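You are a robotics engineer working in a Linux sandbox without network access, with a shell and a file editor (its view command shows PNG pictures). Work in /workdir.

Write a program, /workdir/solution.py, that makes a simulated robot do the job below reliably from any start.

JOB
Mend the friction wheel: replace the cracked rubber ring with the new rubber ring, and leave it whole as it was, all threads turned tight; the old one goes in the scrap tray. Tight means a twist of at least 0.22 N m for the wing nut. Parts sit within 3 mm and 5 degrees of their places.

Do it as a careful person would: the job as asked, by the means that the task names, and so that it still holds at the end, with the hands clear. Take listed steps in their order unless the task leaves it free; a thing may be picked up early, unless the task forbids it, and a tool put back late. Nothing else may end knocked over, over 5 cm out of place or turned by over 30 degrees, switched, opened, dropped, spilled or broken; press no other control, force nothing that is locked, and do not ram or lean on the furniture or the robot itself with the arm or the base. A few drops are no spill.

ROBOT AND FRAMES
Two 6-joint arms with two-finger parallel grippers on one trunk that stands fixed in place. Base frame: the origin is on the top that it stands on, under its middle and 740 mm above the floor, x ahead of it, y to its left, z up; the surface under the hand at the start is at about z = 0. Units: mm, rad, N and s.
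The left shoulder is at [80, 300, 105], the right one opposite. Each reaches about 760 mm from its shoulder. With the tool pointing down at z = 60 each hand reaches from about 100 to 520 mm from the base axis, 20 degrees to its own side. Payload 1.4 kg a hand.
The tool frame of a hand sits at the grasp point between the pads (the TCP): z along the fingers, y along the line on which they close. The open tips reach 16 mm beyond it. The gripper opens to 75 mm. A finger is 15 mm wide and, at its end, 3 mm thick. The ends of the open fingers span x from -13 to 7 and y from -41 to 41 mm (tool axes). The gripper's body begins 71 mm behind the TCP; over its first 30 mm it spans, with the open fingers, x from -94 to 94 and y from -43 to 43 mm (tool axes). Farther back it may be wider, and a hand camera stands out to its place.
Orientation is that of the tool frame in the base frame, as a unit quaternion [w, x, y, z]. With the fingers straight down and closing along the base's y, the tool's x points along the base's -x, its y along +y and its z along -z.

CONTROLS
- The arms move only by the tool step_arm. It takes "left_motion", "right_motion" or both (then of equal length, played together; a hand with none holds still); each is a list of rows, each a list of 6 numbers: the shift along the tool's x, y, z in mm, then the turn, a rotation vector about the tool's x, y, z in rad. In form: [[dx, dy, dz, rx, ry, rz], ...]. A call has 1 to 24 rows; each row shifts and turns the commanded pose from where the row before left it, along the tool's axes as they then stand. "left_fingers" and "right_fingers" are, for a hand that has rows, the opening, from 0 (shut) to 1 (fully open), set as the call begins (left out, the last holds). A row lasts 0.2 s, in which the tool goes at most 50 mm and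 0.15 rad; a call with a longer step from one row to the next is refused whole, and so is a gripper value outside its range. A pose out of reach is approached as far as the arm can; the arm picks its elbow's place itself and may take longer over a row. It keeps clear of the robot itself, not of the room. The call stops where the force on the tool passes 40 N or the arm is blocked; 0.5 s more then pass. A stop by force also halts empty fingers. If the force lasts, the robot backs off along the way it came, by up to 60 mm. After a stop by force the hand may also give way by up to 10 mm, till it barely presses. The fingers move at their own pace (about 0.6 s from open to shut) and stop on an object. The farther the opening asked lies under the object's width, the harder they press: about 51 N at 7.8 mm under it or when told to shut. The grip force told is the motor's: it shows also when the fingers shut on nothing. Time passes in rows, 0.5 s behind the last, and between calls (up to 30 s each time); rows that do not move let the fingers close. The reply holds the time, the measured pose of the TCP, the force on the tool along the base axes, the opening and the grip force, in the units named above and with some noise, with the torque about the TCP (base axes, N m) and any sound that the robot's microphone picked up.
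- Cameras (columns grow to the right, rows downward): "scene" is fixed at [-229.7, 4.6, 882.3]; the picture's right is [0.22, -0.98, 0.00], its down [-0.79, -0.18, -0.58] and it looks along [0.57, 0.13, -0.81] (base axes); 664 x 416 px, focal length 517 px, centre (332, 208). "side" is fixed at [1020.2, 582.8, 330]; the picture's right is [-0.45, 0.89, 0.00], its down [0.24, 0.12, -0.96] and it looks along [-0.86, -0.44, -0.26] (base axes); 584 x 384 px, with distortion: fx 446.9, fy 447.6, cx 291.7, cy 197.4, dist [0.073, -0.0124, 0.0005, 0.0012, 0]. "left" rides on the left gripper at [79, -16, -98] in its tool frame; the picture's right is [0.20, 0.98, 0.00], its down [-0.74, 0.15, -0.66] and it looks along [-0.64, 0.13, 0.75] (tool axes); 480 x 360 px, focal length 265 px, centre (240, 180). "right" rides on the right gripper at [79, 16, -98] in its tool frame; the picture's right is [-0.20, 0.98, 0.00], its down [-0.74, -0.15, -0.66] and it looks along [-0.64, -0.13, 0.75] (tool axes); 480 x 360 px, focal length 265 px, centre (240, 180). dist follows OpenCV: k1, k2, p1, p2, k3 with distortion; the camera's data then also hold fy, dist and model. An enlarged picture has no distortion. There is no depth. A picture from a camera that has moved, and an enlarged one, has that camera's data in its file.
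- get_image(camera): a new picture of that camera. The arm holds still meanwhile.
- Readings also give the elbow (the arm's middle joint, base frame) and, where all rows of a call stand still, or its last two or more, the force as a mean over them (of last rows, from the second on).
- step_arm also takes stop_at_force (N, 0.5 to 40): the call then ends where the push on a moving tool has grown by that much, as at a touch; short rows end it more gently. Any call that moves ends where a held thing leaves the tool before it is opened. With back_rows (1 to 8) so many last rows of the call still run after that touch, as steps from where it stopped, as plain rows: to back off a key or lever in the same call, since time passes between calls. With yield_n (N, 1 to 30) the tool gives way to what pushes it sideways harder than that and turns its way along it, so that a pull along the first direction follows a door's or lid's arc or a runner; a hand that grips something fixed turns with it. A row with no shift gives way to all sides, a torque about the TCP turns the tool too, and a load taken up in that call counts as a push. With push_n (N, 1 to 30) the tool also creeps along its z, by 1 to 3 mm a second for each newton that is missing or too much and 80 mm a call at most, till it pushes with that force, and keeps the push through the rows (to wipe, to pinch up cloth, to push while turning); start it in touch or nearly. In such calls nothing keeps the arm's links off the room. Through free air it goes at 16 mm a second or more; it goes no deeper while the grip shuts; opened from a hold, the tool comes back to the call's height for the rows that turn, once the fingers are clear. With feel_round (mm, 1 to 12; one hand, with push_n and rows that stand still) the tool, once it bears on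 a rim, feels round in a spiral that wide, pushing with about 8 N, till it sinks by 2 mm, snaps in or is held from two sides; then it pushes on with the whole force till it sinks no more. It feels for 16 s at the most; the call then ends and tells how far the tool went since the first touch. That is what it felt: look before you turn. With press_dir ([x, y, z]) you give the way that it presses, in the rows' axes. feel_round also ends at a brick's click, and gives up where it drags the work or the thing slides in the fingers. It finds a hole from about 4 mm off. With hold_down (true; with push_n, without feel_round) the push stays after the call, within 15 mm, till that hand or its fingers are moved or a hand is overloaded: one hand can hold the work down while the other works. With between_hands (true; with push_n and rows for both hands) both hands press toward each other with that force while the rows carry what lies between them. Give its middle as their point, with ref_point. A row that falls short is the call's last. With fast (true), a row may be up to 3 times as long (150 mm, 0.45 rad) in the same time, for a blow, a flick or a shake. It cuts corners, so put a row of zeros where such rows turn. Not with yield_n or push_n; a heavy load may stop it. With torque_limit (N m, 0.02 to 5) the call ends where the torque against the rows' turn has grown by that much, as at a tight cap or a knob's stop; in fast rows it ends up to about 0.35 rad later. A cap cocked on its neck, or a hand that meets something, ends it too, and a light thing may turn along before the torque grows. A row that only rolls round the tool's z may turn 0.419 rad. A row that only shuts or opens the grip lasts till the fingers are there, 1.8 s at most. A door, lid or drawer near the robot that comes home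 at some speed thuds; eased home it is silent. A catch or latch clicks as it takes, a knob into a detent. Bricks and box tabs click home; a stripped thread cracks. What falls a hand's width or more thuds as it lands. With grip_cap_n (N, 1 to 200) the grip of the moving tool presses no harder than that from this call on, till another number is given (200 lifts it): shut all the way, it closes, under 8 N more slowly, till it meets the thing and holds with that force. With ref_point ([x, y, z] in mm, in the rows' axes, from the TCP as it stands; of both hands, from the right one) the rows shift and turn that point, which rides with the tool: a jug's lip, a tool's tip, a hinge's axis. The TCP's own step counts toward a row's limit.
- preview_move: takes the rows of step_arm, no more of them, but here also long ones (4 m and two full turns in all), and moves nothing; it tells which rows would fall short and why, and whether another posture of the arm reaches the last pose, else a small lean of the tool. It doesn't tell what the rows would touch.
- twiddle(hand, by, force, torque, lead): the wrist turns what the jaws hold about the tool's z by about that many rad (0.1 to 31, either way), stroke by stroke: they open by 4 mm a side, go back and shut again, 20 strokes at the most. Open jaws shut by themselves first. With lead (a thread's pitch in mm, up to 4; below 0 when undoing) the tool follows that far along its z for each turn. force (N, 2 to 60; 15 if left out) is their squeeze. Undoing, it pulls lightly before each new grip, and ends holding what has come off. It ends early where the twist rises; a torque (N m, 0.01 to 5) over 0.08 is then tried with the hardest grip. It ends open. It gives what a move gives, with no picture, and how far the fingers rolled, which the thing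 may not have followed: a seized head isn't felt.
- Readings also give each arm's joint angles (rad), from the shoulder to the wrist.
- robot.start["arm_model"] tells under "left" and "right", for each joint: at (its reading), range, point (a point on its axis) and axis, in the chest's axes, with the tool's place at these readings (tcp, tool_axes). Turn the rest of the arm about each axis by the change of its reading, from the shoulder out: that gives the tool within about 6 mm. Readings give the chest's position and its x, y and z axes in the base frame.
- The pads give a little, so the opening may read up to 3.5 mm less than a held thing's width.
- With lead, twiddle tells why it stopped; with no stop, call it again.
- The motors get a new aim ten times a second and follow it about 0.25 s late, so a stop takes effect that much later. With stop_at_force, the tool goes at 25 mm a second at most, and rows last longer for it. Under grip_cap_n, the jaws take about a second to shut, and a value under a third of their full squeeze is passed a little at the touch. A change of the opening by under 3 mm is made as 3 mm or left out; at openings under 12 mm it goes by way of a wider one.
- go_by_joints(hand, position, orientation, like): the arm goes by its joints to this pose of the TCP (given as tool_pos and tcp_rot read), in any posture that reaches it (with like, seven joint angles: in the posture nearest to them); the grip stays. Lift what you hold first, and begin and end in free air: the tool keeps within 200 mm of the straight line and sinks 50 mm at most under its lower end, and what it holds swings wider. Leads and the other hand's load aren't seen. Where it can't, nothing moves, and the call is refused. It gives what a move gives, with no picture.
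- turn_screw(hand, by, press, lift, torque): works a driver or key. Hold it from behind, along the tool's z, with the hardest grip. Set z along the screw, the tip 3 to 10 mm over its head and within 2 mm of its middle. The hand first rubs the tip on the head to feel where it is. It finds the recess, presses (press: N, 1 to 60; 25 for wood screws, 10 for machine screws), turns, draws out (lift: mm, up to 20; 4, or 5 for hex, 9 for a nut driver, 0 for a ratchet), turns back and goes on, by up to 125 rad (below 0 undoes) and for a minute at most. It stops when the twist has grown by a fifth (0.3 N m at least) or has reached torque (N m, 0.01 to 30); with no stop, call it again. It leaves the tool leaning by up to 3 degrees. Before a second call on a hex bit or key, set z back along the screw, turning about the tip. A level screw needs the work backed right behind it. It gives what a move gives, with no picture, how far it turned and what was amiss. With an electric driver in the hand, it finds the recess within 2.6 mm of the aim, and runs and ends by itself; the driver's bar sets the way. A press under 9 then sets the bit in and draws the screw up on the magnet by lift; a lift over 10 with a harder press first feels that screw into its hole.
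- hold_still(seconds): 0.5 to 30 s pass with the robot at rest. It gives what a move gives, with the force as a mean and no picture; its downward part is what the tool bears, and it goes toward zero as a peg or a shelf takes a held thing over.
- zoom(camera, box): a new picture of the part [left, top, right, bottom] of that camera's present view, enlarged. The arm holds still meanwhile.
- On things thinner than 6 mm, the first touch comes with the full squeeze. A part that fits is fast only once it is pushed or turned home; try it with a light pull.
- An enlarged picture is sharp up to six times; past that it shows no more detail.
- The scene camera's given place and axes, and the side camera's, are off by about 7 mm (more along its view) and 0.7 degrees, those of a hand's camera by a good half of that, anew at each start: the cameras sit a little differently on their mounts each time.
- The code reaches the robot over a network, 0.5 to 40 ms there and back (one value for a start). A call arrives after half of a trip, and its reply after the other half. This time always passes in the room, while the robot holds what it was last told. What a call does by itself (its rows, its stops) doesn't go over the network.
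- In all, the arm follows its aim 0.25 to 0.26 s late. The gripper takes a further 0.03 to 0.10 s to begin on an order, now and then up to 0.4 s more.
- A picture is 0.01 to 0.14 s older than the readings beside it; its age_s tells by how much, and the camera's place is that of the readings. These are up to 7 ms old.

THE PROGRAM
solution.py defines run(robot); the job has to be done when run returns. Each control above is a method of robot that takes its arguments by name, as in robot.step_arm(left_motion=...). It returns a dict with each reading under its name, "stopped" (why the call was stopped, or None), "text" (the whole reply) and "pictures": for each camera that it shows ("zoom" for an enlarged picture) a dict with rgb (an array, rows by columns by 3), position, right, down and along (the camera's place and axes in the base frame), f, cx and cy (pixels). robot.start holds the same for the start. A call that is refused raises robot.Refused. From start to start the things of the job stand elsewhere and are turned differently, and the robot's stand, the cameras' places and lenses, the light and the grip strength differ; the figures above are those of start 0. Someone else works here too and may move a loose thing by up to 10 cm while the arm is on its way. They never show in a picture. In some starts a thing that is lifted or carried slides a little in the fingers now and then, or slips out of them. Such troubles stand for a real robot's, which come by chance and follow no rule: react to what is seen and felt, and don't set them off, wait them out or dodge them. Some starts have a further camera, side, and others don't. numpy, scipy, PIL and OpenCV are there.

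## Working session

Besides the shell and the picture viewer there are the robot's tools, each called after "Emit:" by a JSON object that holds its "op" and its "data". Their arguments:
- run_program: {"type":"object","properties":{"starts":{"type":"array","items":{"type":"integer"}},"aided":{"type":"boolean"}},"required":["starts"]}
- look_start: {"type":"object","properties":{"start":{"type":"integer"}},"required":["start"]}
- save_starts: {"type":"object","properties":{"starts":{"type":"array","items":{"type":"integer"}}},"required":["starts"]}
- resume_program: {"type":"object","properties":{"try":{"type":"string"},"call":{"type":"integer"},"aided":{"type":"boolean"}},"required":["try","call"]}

Start 0 reads:
t: 0.0
left_tool_pos: [399.6, 296.2, 104.0]
left_tcp_rot: [-0.005, 0.0, 1.0, -0.002]
left_contact_force: [0.4, -0.5, -0.1]
left_wrist_torque: [0.01, 0.02, -0.02]
left_opening: 74.9
left_finger_force: 0.0
left_joint angles: [0.007, 0.445, 0.0, 1.363, 1.344, 1.566, 0.007]
left_elbow: [194.1, 299.0, 343.2]
right_tool_pos: [398.9, -299.8, 118.5]
right_tcp_rot: [-0.014, -0.002, 1.0, -0.008]
right_contact_force: [0.9, 0.2, 0.0]
right_wrist_torque: [-0.04, -0.01, 0.01]
right_opening: 74.9
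right_finger_force: 0.0
right_joint angles: [0.007, 0.463, 0.0, 1.283, 1.424, 1.587, 0.003]
right_elbow: [198.0, -299.0, 341.0]
chest position: [-0.0, 0.0, 104.9]
chest axes: [[1.0, 0.0, 0.0], [0.0, 1.0, 0.0], [0.0, 0.0, 1.0]]
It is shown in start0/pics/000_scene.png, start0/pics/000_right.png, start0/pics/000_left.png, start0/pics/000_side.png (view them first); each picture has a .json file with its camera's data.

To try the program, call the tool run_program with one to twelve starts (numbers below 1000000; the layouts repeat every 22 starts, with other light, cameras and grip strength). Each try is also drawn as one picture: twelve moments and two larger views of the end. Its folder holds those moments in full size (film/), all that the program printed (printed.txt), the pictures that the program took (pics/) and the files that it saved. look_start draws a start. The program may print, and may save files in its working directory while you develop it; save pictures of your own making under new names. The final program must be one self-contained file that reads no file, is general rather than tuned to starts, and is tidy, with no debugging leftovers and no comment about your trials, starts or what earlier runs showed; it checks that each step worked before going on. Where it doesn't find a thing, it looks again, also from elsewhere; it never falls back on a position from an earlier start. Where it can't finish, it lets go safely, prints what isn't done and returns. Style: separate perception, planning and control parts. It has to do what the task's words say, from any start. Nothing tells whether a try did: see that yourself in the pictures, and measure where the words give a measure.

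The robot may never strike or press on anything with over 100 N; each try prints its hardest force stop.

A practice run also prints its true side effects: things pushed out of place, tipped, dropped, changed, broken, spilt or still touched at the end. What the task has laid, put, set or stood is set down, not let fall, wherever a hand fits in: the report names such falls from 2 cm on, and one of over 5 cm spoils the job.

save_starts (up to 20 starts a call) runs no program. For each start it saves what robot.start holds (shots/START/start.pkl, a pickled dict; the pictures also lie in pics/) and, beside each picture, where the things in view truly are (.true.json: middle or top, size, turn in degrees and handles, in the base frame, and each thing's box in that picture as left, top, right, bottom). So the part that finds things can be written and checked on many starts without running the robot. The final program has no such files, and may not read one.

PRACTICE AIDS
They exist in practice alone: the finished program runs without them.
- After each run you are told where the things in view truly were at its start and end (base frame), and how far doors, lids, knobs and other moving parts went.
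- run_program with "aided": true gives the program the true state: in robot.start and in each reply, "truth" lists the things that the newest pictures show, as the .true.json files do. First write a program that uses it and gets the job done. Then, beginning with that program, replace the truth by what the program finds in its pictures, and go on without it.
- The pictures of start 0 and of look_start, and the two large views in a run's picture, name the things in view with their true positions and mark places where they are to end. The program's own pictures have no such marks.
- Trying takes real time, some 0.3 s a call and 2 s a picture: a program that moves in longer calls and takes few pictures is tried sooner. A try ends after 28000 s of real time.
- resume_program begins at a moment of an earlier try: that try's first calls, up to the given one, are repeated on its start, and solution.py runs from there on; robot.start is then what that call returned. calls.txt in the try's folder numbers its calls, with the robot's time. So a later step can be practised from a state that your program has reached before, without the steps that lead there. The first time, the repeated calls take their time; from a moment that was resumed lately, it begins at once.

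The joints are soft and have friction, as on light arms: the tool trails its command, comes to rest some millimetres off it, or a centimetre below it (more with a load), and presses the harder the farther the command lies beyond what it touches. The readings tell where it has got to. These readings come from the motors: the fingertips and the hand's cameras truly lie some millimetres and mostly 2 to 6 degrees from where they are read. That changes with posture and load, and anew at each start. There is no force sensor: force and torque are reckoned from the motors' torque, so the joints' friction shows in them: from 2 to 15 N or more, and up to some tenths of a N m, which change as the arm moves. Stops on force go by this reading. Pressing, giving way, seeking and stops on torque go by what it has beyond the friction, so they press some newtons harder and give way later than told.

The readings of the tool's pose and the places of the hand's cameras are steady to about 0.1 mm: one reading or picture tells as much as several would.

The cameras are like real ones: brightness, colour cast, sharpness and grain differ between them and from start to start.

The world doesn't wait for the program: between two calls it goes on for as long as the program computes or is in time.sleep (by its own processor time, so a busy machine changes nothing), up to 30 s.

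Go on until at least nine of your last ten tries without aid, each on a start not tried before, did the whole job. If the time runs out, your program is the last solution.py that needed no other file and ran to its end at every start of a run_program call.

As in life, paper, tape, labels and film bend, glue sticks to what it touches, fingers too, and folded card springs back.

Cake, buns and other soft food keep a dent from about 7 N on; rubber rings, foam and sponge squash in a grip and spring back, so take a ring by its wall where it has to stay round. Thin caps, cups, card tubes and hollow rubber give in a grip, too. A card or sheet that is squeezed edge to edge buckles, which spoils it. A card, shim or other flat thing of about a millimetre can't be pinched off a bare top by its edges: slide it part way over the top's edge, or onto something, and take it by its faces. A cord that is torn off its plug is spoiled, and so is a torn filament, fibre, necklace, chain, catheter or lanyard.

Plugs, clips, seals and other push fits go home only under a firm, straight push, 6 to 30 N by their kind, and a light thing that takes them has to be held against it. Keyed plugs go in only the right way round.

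```bash
cd /workdir; ls -laR . | head -50; cat start0/pics/*.json; nproc; free -g; python3 -c "import numpy, scipy, cv2, PIL, sys; print(sys.version, numpy.__version__, scipy.__version__, cv2.__version__, PIL.__version__)"
```

```text
.:
total 16
drwxr-xr-x  4 agent agent 4096 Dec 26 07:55 .
drwxr-xr-x 22 root  root  4096 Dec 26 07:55 ..
drwxr-xr-x  2 agent agent 4096 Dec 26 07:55 pics
drwxr-xr-x  3 agent agent 4096 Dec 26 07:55 start0

./pics:
total 8
drwxr-xr-x 2 agent agent 4096 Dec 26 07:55 .
drwxr-xr-x 4 agent agent 4096 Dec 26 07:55 ..

./start0:
total 12
drwxr-xr-x 3 agent agent 4096 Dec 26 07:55 .
drwxr-xr-x 4 agent agent 4096 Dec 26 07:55 ..
drwxr-xr-x 2 agent agent 4096 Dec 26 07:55 pics

./start0/pics:
total 1188
drwxr-xr-x 2 agent agent   4096 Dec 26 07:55 .
drwxr-xr-x 3 agent agent   4096 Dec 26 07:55 ..
-rw-r--r-- 1 agent agent    194 Jan  1  1970 000_left.json
-rw-r--r-- 1 agent agent 239233 Jan  1  1970 000_left.png
-rw-r--r-- 1 agent agent    197 Jan  1  1970 000_right.json
-rw-r--r-- 1 agent agent 216417 Jan  1  1970 000_right.png
-rw-r--r-- 1 agent agent    194 Jan  1  1970 000_scene.json
-rw-r--r-- 1 agent agent 421850 Jan  1  1970 000_scene.png
-rw-r--r-- 1 agent agent    273 Jan  1  1970 000_side.json
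-rw-r--r-- 1 agent agent 307770 Jan  1  1970 000_side.png
{"position": [322.3, 280.5, 202.7], "right": [-0.2031, 0.9792, -0.0041], "down": [0.744, 0.157, 0.6495], "along": [0.6366, 0.1288, -0.7603], "f": 265.2, "cx": 240.0, "cy": 180.0, "age_s": 0.023}{"position": [322.0, -282.2, 216.6], "right": [0.1995, 0.9797, -0.0202], "down": [0.756, -0.1408, 0.6392], "along": [0.6234, -0.1427, -0.7687], "f": 265.2, "cx": 240.0, "cy": 180.0, "age_s": 0.042}{"position": [-229.7, 4.6, 882.3], "right": [0.2166, -0.9763, 0.0], "down": [-0.7949, -0.1764, -0.5805], "along": [0.5667, 0.1257, -0.8143], "f": 517.0, "cx": 332.0, "cy": 208.0, "age_s": 0.032}{"position": [1020.2, 582.8, 330.0], "right": [-0.4548, 0.8906, 0.0], "down": [0.2353, 0.1202, -0.9645], "along": [-0.8589, -0.4387, -0.2642], "f": 446.9, "cx": 291.7, "cy": 197.4, "fy": 447.6, "dist": [0.073, -0.0124, 0.0005, 0.0012, 0], "model": "radial", "age_s": 0.049}2
               total        used        free      shared  buff/cache   available
Mem:               3           0           3           0           0           3
Swap:              0           0           0
3.13.15 (main, Aug  5 2026, 12:25:43) [GCC 15.3.0] 2.3.5 1.16.1 4.12.0 12.3.0
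```

View /workdir/start0/pics/000_scene.png

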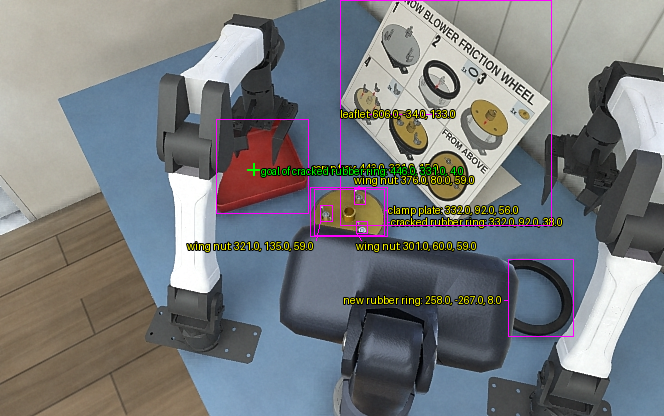

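View /workdir/start0/pics/000_right.png

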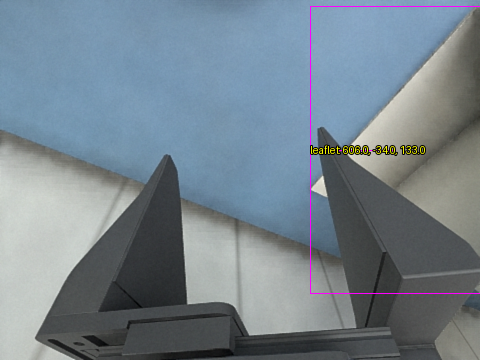

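View /workdir/start0/pics/000_left.png

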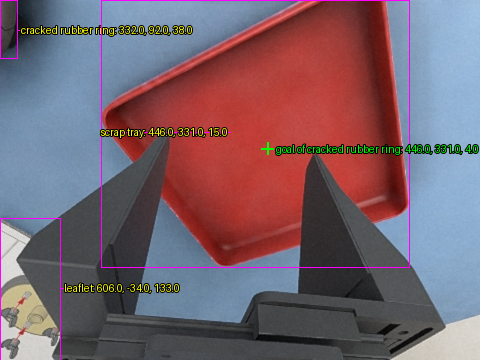

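View /workdir/start0/pics/000_side.png

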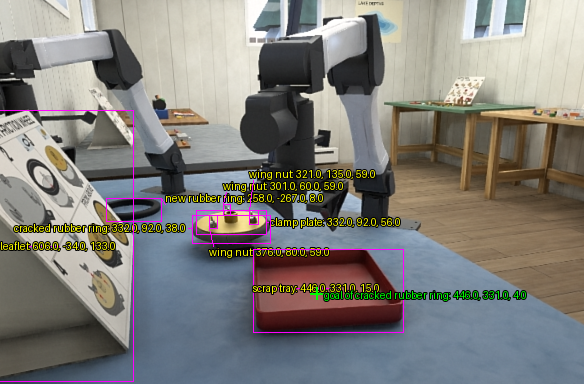

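Emit:
{"op": "save_starts", "data": {"starts": [0,1,2,3,4,5,6,7,8,9,10,11,12,13,14,15,16,17,18,19]}}

```text
shots/0: start.pkl, pics/000_scene.true.json, pics/000_right.true.json, pics/000_left.true.json, pics/000_side.true.json
shots/1: start.pkl, pics/000_scene.true.json, pics/000_right.true.json, pics/000_left.true.json, pics/000_side.true.json
shots/2: start.pkl, pics/000_scene.true.json, pics/000_right.true.json, pics/000_left.true.json, pics/000_side.true.json
shots/3: start.pkl, pics/000_scene.true.json, pics/000_right.true.json, pics/000_left.true.json, pics/000_side.true.json
shots/4: start.pkl, pics/000_scene.true.json, pics/000_right.true.json, pics/000_left.true.json, pics/000_side.true.json
shots/5: start.pkl, pics/000_scene.true.json, pics/000_right.true.json, pics/000_left.true.json, pics/000_side.true.json
shots/6: start.pkl, pics/000_scene.true.json, pics/000_right.true.json, pics/000_left.true.json, pics/000_side.true.json
shots/7: start.pkl, pics/000_scene.true.json, pics/000_right.true.json, pics/000_left.true.json, pics/000_side.true.json
shots/8: start.pkl, pics/000_scene.true.json, pics/000_right.true.json, pics/000_left.true.json, pics/000_side.true.json
shots/9: start.pkl, pics/000_scene.true.json, pics/000_right.true.json, pics/000_left.true.json, pics/000_side.true.json
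shots/10: start.pkl, pics/000_scene.true.json, pics/000_right.true.json, pics/000_left.true.json, pics/000_side.true.json
shots/11: start.pkl, pics/000_scene.true.json, pics/000_right.true.json, pics/000_left.true.json, pics/000_side.true.json
shots/12: start.pkl, pics/000_scene.true.json, pics/000_right.true.json, pics/000_left.true.json, pics/000_side.true.json
shots/13: start.pkl, pics/000_scene.true.json, pics/000_right.true.json, pics/000_left.true.json, pics/000_side.true.json
shots/14: start.pkl, pics/000_scene.true.json, pics/000_right.true.json, pics/000_left.true.json, pics/000_side.true.json
shots/15: start.pkl, pics/000_scene.true.json, pics/000_right.true.json, pics/000_left.true.json, pics/000_side.true.json
shots/16: start.pkl, pics/000_scene.true.json, pics/000_right.true.json, pics/000_left.true.json, pics/000_side.true.json
shots/17: start.pkl, pics/000_scene.true.json, pics/000_right.true.json, pics/000_left.true.json, pics/000_side.true.json
shots/18: start.pkl, pics/000_scene.true.json, pics/000_right.true.json, pics/000_left.true.json, pics/000_side.true.json
shots/19: start.pkl, pics/000_scene.true.json, pics/000_right.true.json, pics/000_left.true.json, pics/000_side.true.json
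```

Emit:
{"op": "save_starts", "data": {"starts": [20,21,22,23,24,25,26,27,28,29,30,31,32,33,34,35,36,37,38,39]}}

```text
shots/20: start.pkl, pics/000_scene.true.json, pics/000_right.true.json, pics/000_left.true.json, pics/000_side.true.json
shots/21: start.pkl, pics/000_scene.true.json, pics/000_right.true.json, pics/000_left.true.json, pics/000_side.true.json
shots/22: start.pkl, pics/000_scene.true.json, pics/000_right.true.json, pics/000_left.true.json, pics/000_side.true.json
shots/23: start.pkl, pics/000_scene.true.json, pics/000_right.true.json, pics/000_left.true.json, pics/000_side.true.json
shots/24: start.pkl, pics/000_scene.true.json, pics/000_right.true.json, pics/000_left.true.json, pics/000_side.true.json
shots/25: start.pkl, pics/000_scene.true.json, pics/000_right.true.json, pics/000_left.true.json, pics/000_side.true.json
shots/26: start.pkl, pics/000_scene.true.json, pics/000_right.true.json, pics/000_left.true.json, pics/000_side.true.json
shots/27: start.pkl, pics/000_scene.true.json, pics/000_right.true.json, pics/000_left.true.json, pics/000_side.true.json
shots/28: start.pkl, pics/000_scene.true.json, pics/000_right.true.json, pics/000_left.true.json, pics/000_side.true.json
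shots/29: start.pkl, pics/000_scene.true.json, pics/000_right.true.json, pics/000_left.true.json, pics/000_side.true.json
shots/30: start.pkl, pics/000_scene.true.json, pics/000_right.true.json, pics/000_left.true.json, pics/000_side.true.json
shots/31: start.pkl, pics/000_scene.true.json, pics/000_right.true.json, pics/000_left.true.json, pics/000_side.true.json
shots/32: start.pkl, pics/000_scene.true.json, pics/000_right.true.json, pics/000_left.true.json, pics/000_side.true.json
shots/33: start.pkl, pics/000_scene.true.json, pics/000_right.true.json, pics/000_left.true.json, pics/000_side.true.json
shots/34: start.pkl, pics/000_scene.true.json, pics/000_right.true.json, pics/000_left.true.json, pics/000_side.true.json
shots/35: start.pkl, pics/000_scene.true.json, pics/000_right.true.json, pics/000_left.true.json, pics/000_side.true.json
shots/36: start.pkl, pics/000_scene.true.json, pics/000_right.true.json, pics/000_left.true.json, pics/000_side.true.json
shots/37: start.pkl, pics/000_scene.true.json, pics/000_right.true.json, pics/000_left.true.json, pics/000_side.true.json
shots/38: start.pkl, pics/000_scene.true.json, pics/000_right.true.json, pics/000_left.true.json, pics/000_side.true.json
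shots/39: start.pkl, pics/000_scene.true.json, pics/000_right.true.json, pics/000_left.true.json, pics/000_side.true.json
```

```bash
cd /workdir; ls -R shots/0; cat shots/0/pics/000_scene.true.json; echo; python3 -c "
import pickle
s=pickle.load(open('shots/0/start.pkl','rb'))
for k,v in s.items():
    if k=='pictures':
        for c,p in v.items(): print(c,{a:(b if a!='rgb' else b.shape) for a,b in p.items()})
    else: print(k,repr(v))
"
```

```text
shots/0:
pics
start.pkl

shots/0/pics:
000_left.json
000_left.png
000_left.true.json
000_right.json
000_right.png
000_right.true.json
000_scene.json
000_scene.png
000_scene.true.json
000_side.json
000_side.png
000_side.true.json
{"time_s": 0.0, "things": [{"name": "new rubber ring", "centre": [258.0, -267.0, 8.0], "size": [153.0, 151.0, 16.0], "yaw": 77.0, "tilt": 0, "foot_top_z": [0.0, 16.0], "box": [508, 259, 573, 336]}, {"name": "clamp plate", "centre": [332.0, 92.0, 56.0], "size": [136.0, 134.0, 20.0], "yaw": -135.0, "tilt": 0, "foot_top_z": [46.0, 67.0], "box": [314, 189, 384, 235]}, {"name": "wing nut", "centre": [301.0, 60.0, 59.0], "size": [36.0, 17.0, 20.0], "yaw": -135.0, "tilt": 0, "foot_top_z": [49.0, 69.0], "box": [356, 221, 367, 233]}, {"name": "wing nut", "centre": [376.0, 80.0, 59.0], "size": [36.0, 17.0, 20.0], "yaw": -135.0, "tilt": 0, "foot_top_z": [49.0, 69.0], "box": [354, 188, 365, 204]}, {"name": "wing nut", "centre": [321.0, 135.0, 59.0], "size": [36.0, 17.0, 20.0], "yaw": -135.0, "tilt": 0, "foot_top_z": [49.0, 69.0], "box": [320, 205, 332, 221]}, {"name": "cracked rubber ring", "centre": [332.0, 92.0, 38.0], "size": [153.0, 151.0, 16.0], "yaw": -135.0, "tilt": 0, "foot_top_z": [30.0, 46.0], "box": [310, 187, 387, 236]}, {"name": "scrap", "top": [446.0, 331.0, 4.0], "size": [194.0, 194.0], "yaw":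 -147.0}, {"name": "scrap tray", "centre": [446.0, 331.0, 15.0], "size": [200.0, 200.0, 30.0], "yaw": -147.0, "tilt": 0, "foot_top_z": [0.0, 30.0], "box": [216, 119, 308, 213]}, {"name": "leaflet", "centre": [606.0, -34.0, 133.0], "size": [420.0, 193.0, 265.0], "yaw": -135.0, "tilt": 0, "foot_top_z": [0.0, 265.0], "box": [340, 0, 551, 225]}]}
stopped None
text 't: 0.0\nleft_tool_pos: [399.6, 296.2, 104.0]\nleft_tcp_rot: [-0.005, 0.0, 1.0, -0.002]\nleft_contact_force: [0.4, -0.5, -0.1]\nleft_wrist_torque: [0.01, 0.02, -0.02]\nleft_opening: 74.9\nleft_finger_force: 0.0\nleft_joint angles: [0.007, 0.445, 0.0, 1.363, 1.344, 1.566, 0.007]\nleft_elbow: [194.1, 299.0, 343.2]\nright_tool_pos: [398.9, -299.8, 118.5]\nright_tcp_rot: [-0.014, -0.002, 1.0, -0.008]\nright_contact_force: [0.9, 0.2, 0.0]\nright_wrist_torque: [-0.04, -0.01, 0.01]\nright_opening: 74.9\nright_finger_force: 0.0\nright_joint angles: [0.007, 0.463, 0.0, 1.283, 1.424, 1.587, 0.003]\nright_elbow: [198.0, -299.0, 341.0]\nchest position: [-0.0, 0.0, 104.9]\nchest axes: [[1.0, 0.0, 0.0], [0.0, 1.0, 0.0], [0.0, 0.0, 1.0]]'
t 0.0
left_tool_pos [399.6, 296.2, 104.0]
left_tcp_rot [-0.005, 0.0, 1.0, -0.002]
left_contact_force [0.4, -0.5, -0.1]
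left_wrist_torque [0.01, 0.02, -0.02]
left_opening 74.9
left_finger_force 0.0
left_joint angles [0.007, 0.445, 0.0, 1.363, 1.344, 1.566, 0.007]
left_elbow [194.1, 299.0, 343.2]
right_tool_pos [398.9, -299.8, 118.5]
right_tcp_rot [-0.014, -0.002, 1.0, -0.008]
right_contact_force [0.9, 0.2, 0.0]
right_wrist_torque [-0.04, -0.01, 0.01]
right_opening 74.9
right_finger_force 0.0
right_joint angles [0.007, 0.463, 0.0, 1.283, 1.424, 1.587, 0.003]
right_elbow [198.0, -299.0, 341.0]
chest position [-0.0, 0.0, 104.9]
chest axes [[1.0, 0.0, 0.0], [0.0, 1.0, 0.0], [0.0, 0.0, 1.0]]
scene {'position': array([-229.7,    4.6,  882.3]), 'right': array([ 0.2166, -0.9763,  0.    ]), 'down': array([-0.7949, -0.1764, -0.5805]), 'along': array([ 0.5667,  0.1257, -0.8143]), 'f': 517.0, 'cx': 332.0, 'cy': 208.0, 'age_s': 0.032, 'rgb': (416, 664, 3)}
right {'position': array([ 322. , -282.2,  216.6]), 'right': array([ 0.1995,  0.9797, -0.0202]), 'down': array([ 0.756 , -0.1408,  0.6392]), 'along': array([ 0.6234, -0.1427, -0.7687]), 'f': 265.2, 'cx': 240.0, 'cy': 180.0, 'age_s': 0.042, 'rgb': (360, 480, 3)}
left {'position': array([322.3, 280.5, 202.7]), 'right': array([-0.2031,  0.9792, -0.0041]), 'down': array([0.744 , 0.157 , 0.6495]), 'along': array([ 0.6366,  0.1288, -0.7603]), 'f': 265.2, 'cx': 240.0, 'cy': 180.0, 'age_s': 0.023, 'rgb': (360, 480, 3)}
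side {'position': array([1020.2,  582.8,  330. ]), 'right': array([-0.4548,  0.8906,  0.    ]), 'down': array([ 0.2353,  0.1202, -0.9645]), 'along': array([-0.8589, -0.4387, -0.2642]), 'f': 446.9, 'cx': 291.7, 'cy': 197.4, 'fy': 447.6, 'dist': array([ 0.073 , -0.0124,  0.0005,  0.0012,  0.    ]), 'model': 'radial', 'age_s': 0.049, 'rgb': (384, 584, 3)}
arm_model {'left': {'at': [0.00681, 0.44541, 0.0, 1.36293, 1.34338, 1.56486, 0.0075], 'range': [[-2.58309, 3.01942], [-1.53589, 2.05949], [0.0, 0.0], [0.03491, 3.05433], [-1.53589, 1.53589], [0.03491, 3.10669], [-2.05949, 2.05949]], 'point': [[60.0, 300.0, -40.9], [80.0, 299.8, 0.0], [80.0, 299.8, 0.0], [193.7, 299.1, 238.3], [446.0, 297.4, 238.9], [484.7, 297.1, 164.5], [444.9, 297.2, 129.6]], 'axis': [[0.0, 0.0, -1.0], [0.0068, 1.0, 0.0], [0.0, 0.0, 0.0], [0.0068, 1.0, 0.0], [0.0068, 1.0, 0.0], [0.9999, -0.0068, -0.0102], [0.0102, 0.0058, 0.9999]], 'slides': [False, False, False, False, False, False, False], 'tcp': [399.5, 296.4, -0.9], 'tool_axes': [[-0.9999, -0.0006, 0.0102], [-0.0007, 1.0, -0.0058], [-0.0102, -0.0058, -0.9999]]}, 'right': {'at': [0.00733, 0.46269, 0.0, 1.28352, 1.42349, 1.58581, 0.00401], 'range': [[-2.58309, 3.01942], [-1.53589, 2.05949], [0.0, 0.0], [0.03491, 3.05433], [-1.53589, 1.53589], [0.03491, 3.10669], [-2.05949, 2.05949]], 'point': [[60.0, -300.0, -40.9], [80.0, -299.8, 0.0], [80.0, -299.8, 0.0], [197.8, -299.0, 236.3], [449.5, -297.1, 252.6], [486.9, -296.8, 177.5], [446.5, -297.7, 143.3]], 'axis': [[0.0, 0.0, 1.0], [-0.0074, 1.0, 0.0], [0.0, 0.0, 0.0], [-0.0074, 1.0, 0.0], [-0.0074, 1.0, 0.0], [-0.9996, -0.0074, 0.0281], [-0.028, -0.0152, -0.9995]], 'slides': [False, False, False, False, False, False, False], 'tcp': [398.8, -299.8, 13.6], 'tool_axes': [[-0.9996, -0.0034, 0.028], [-0.0038,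 0.9999, -0.0151], [-0.028, -0.0152, -0.9995]]}}
```

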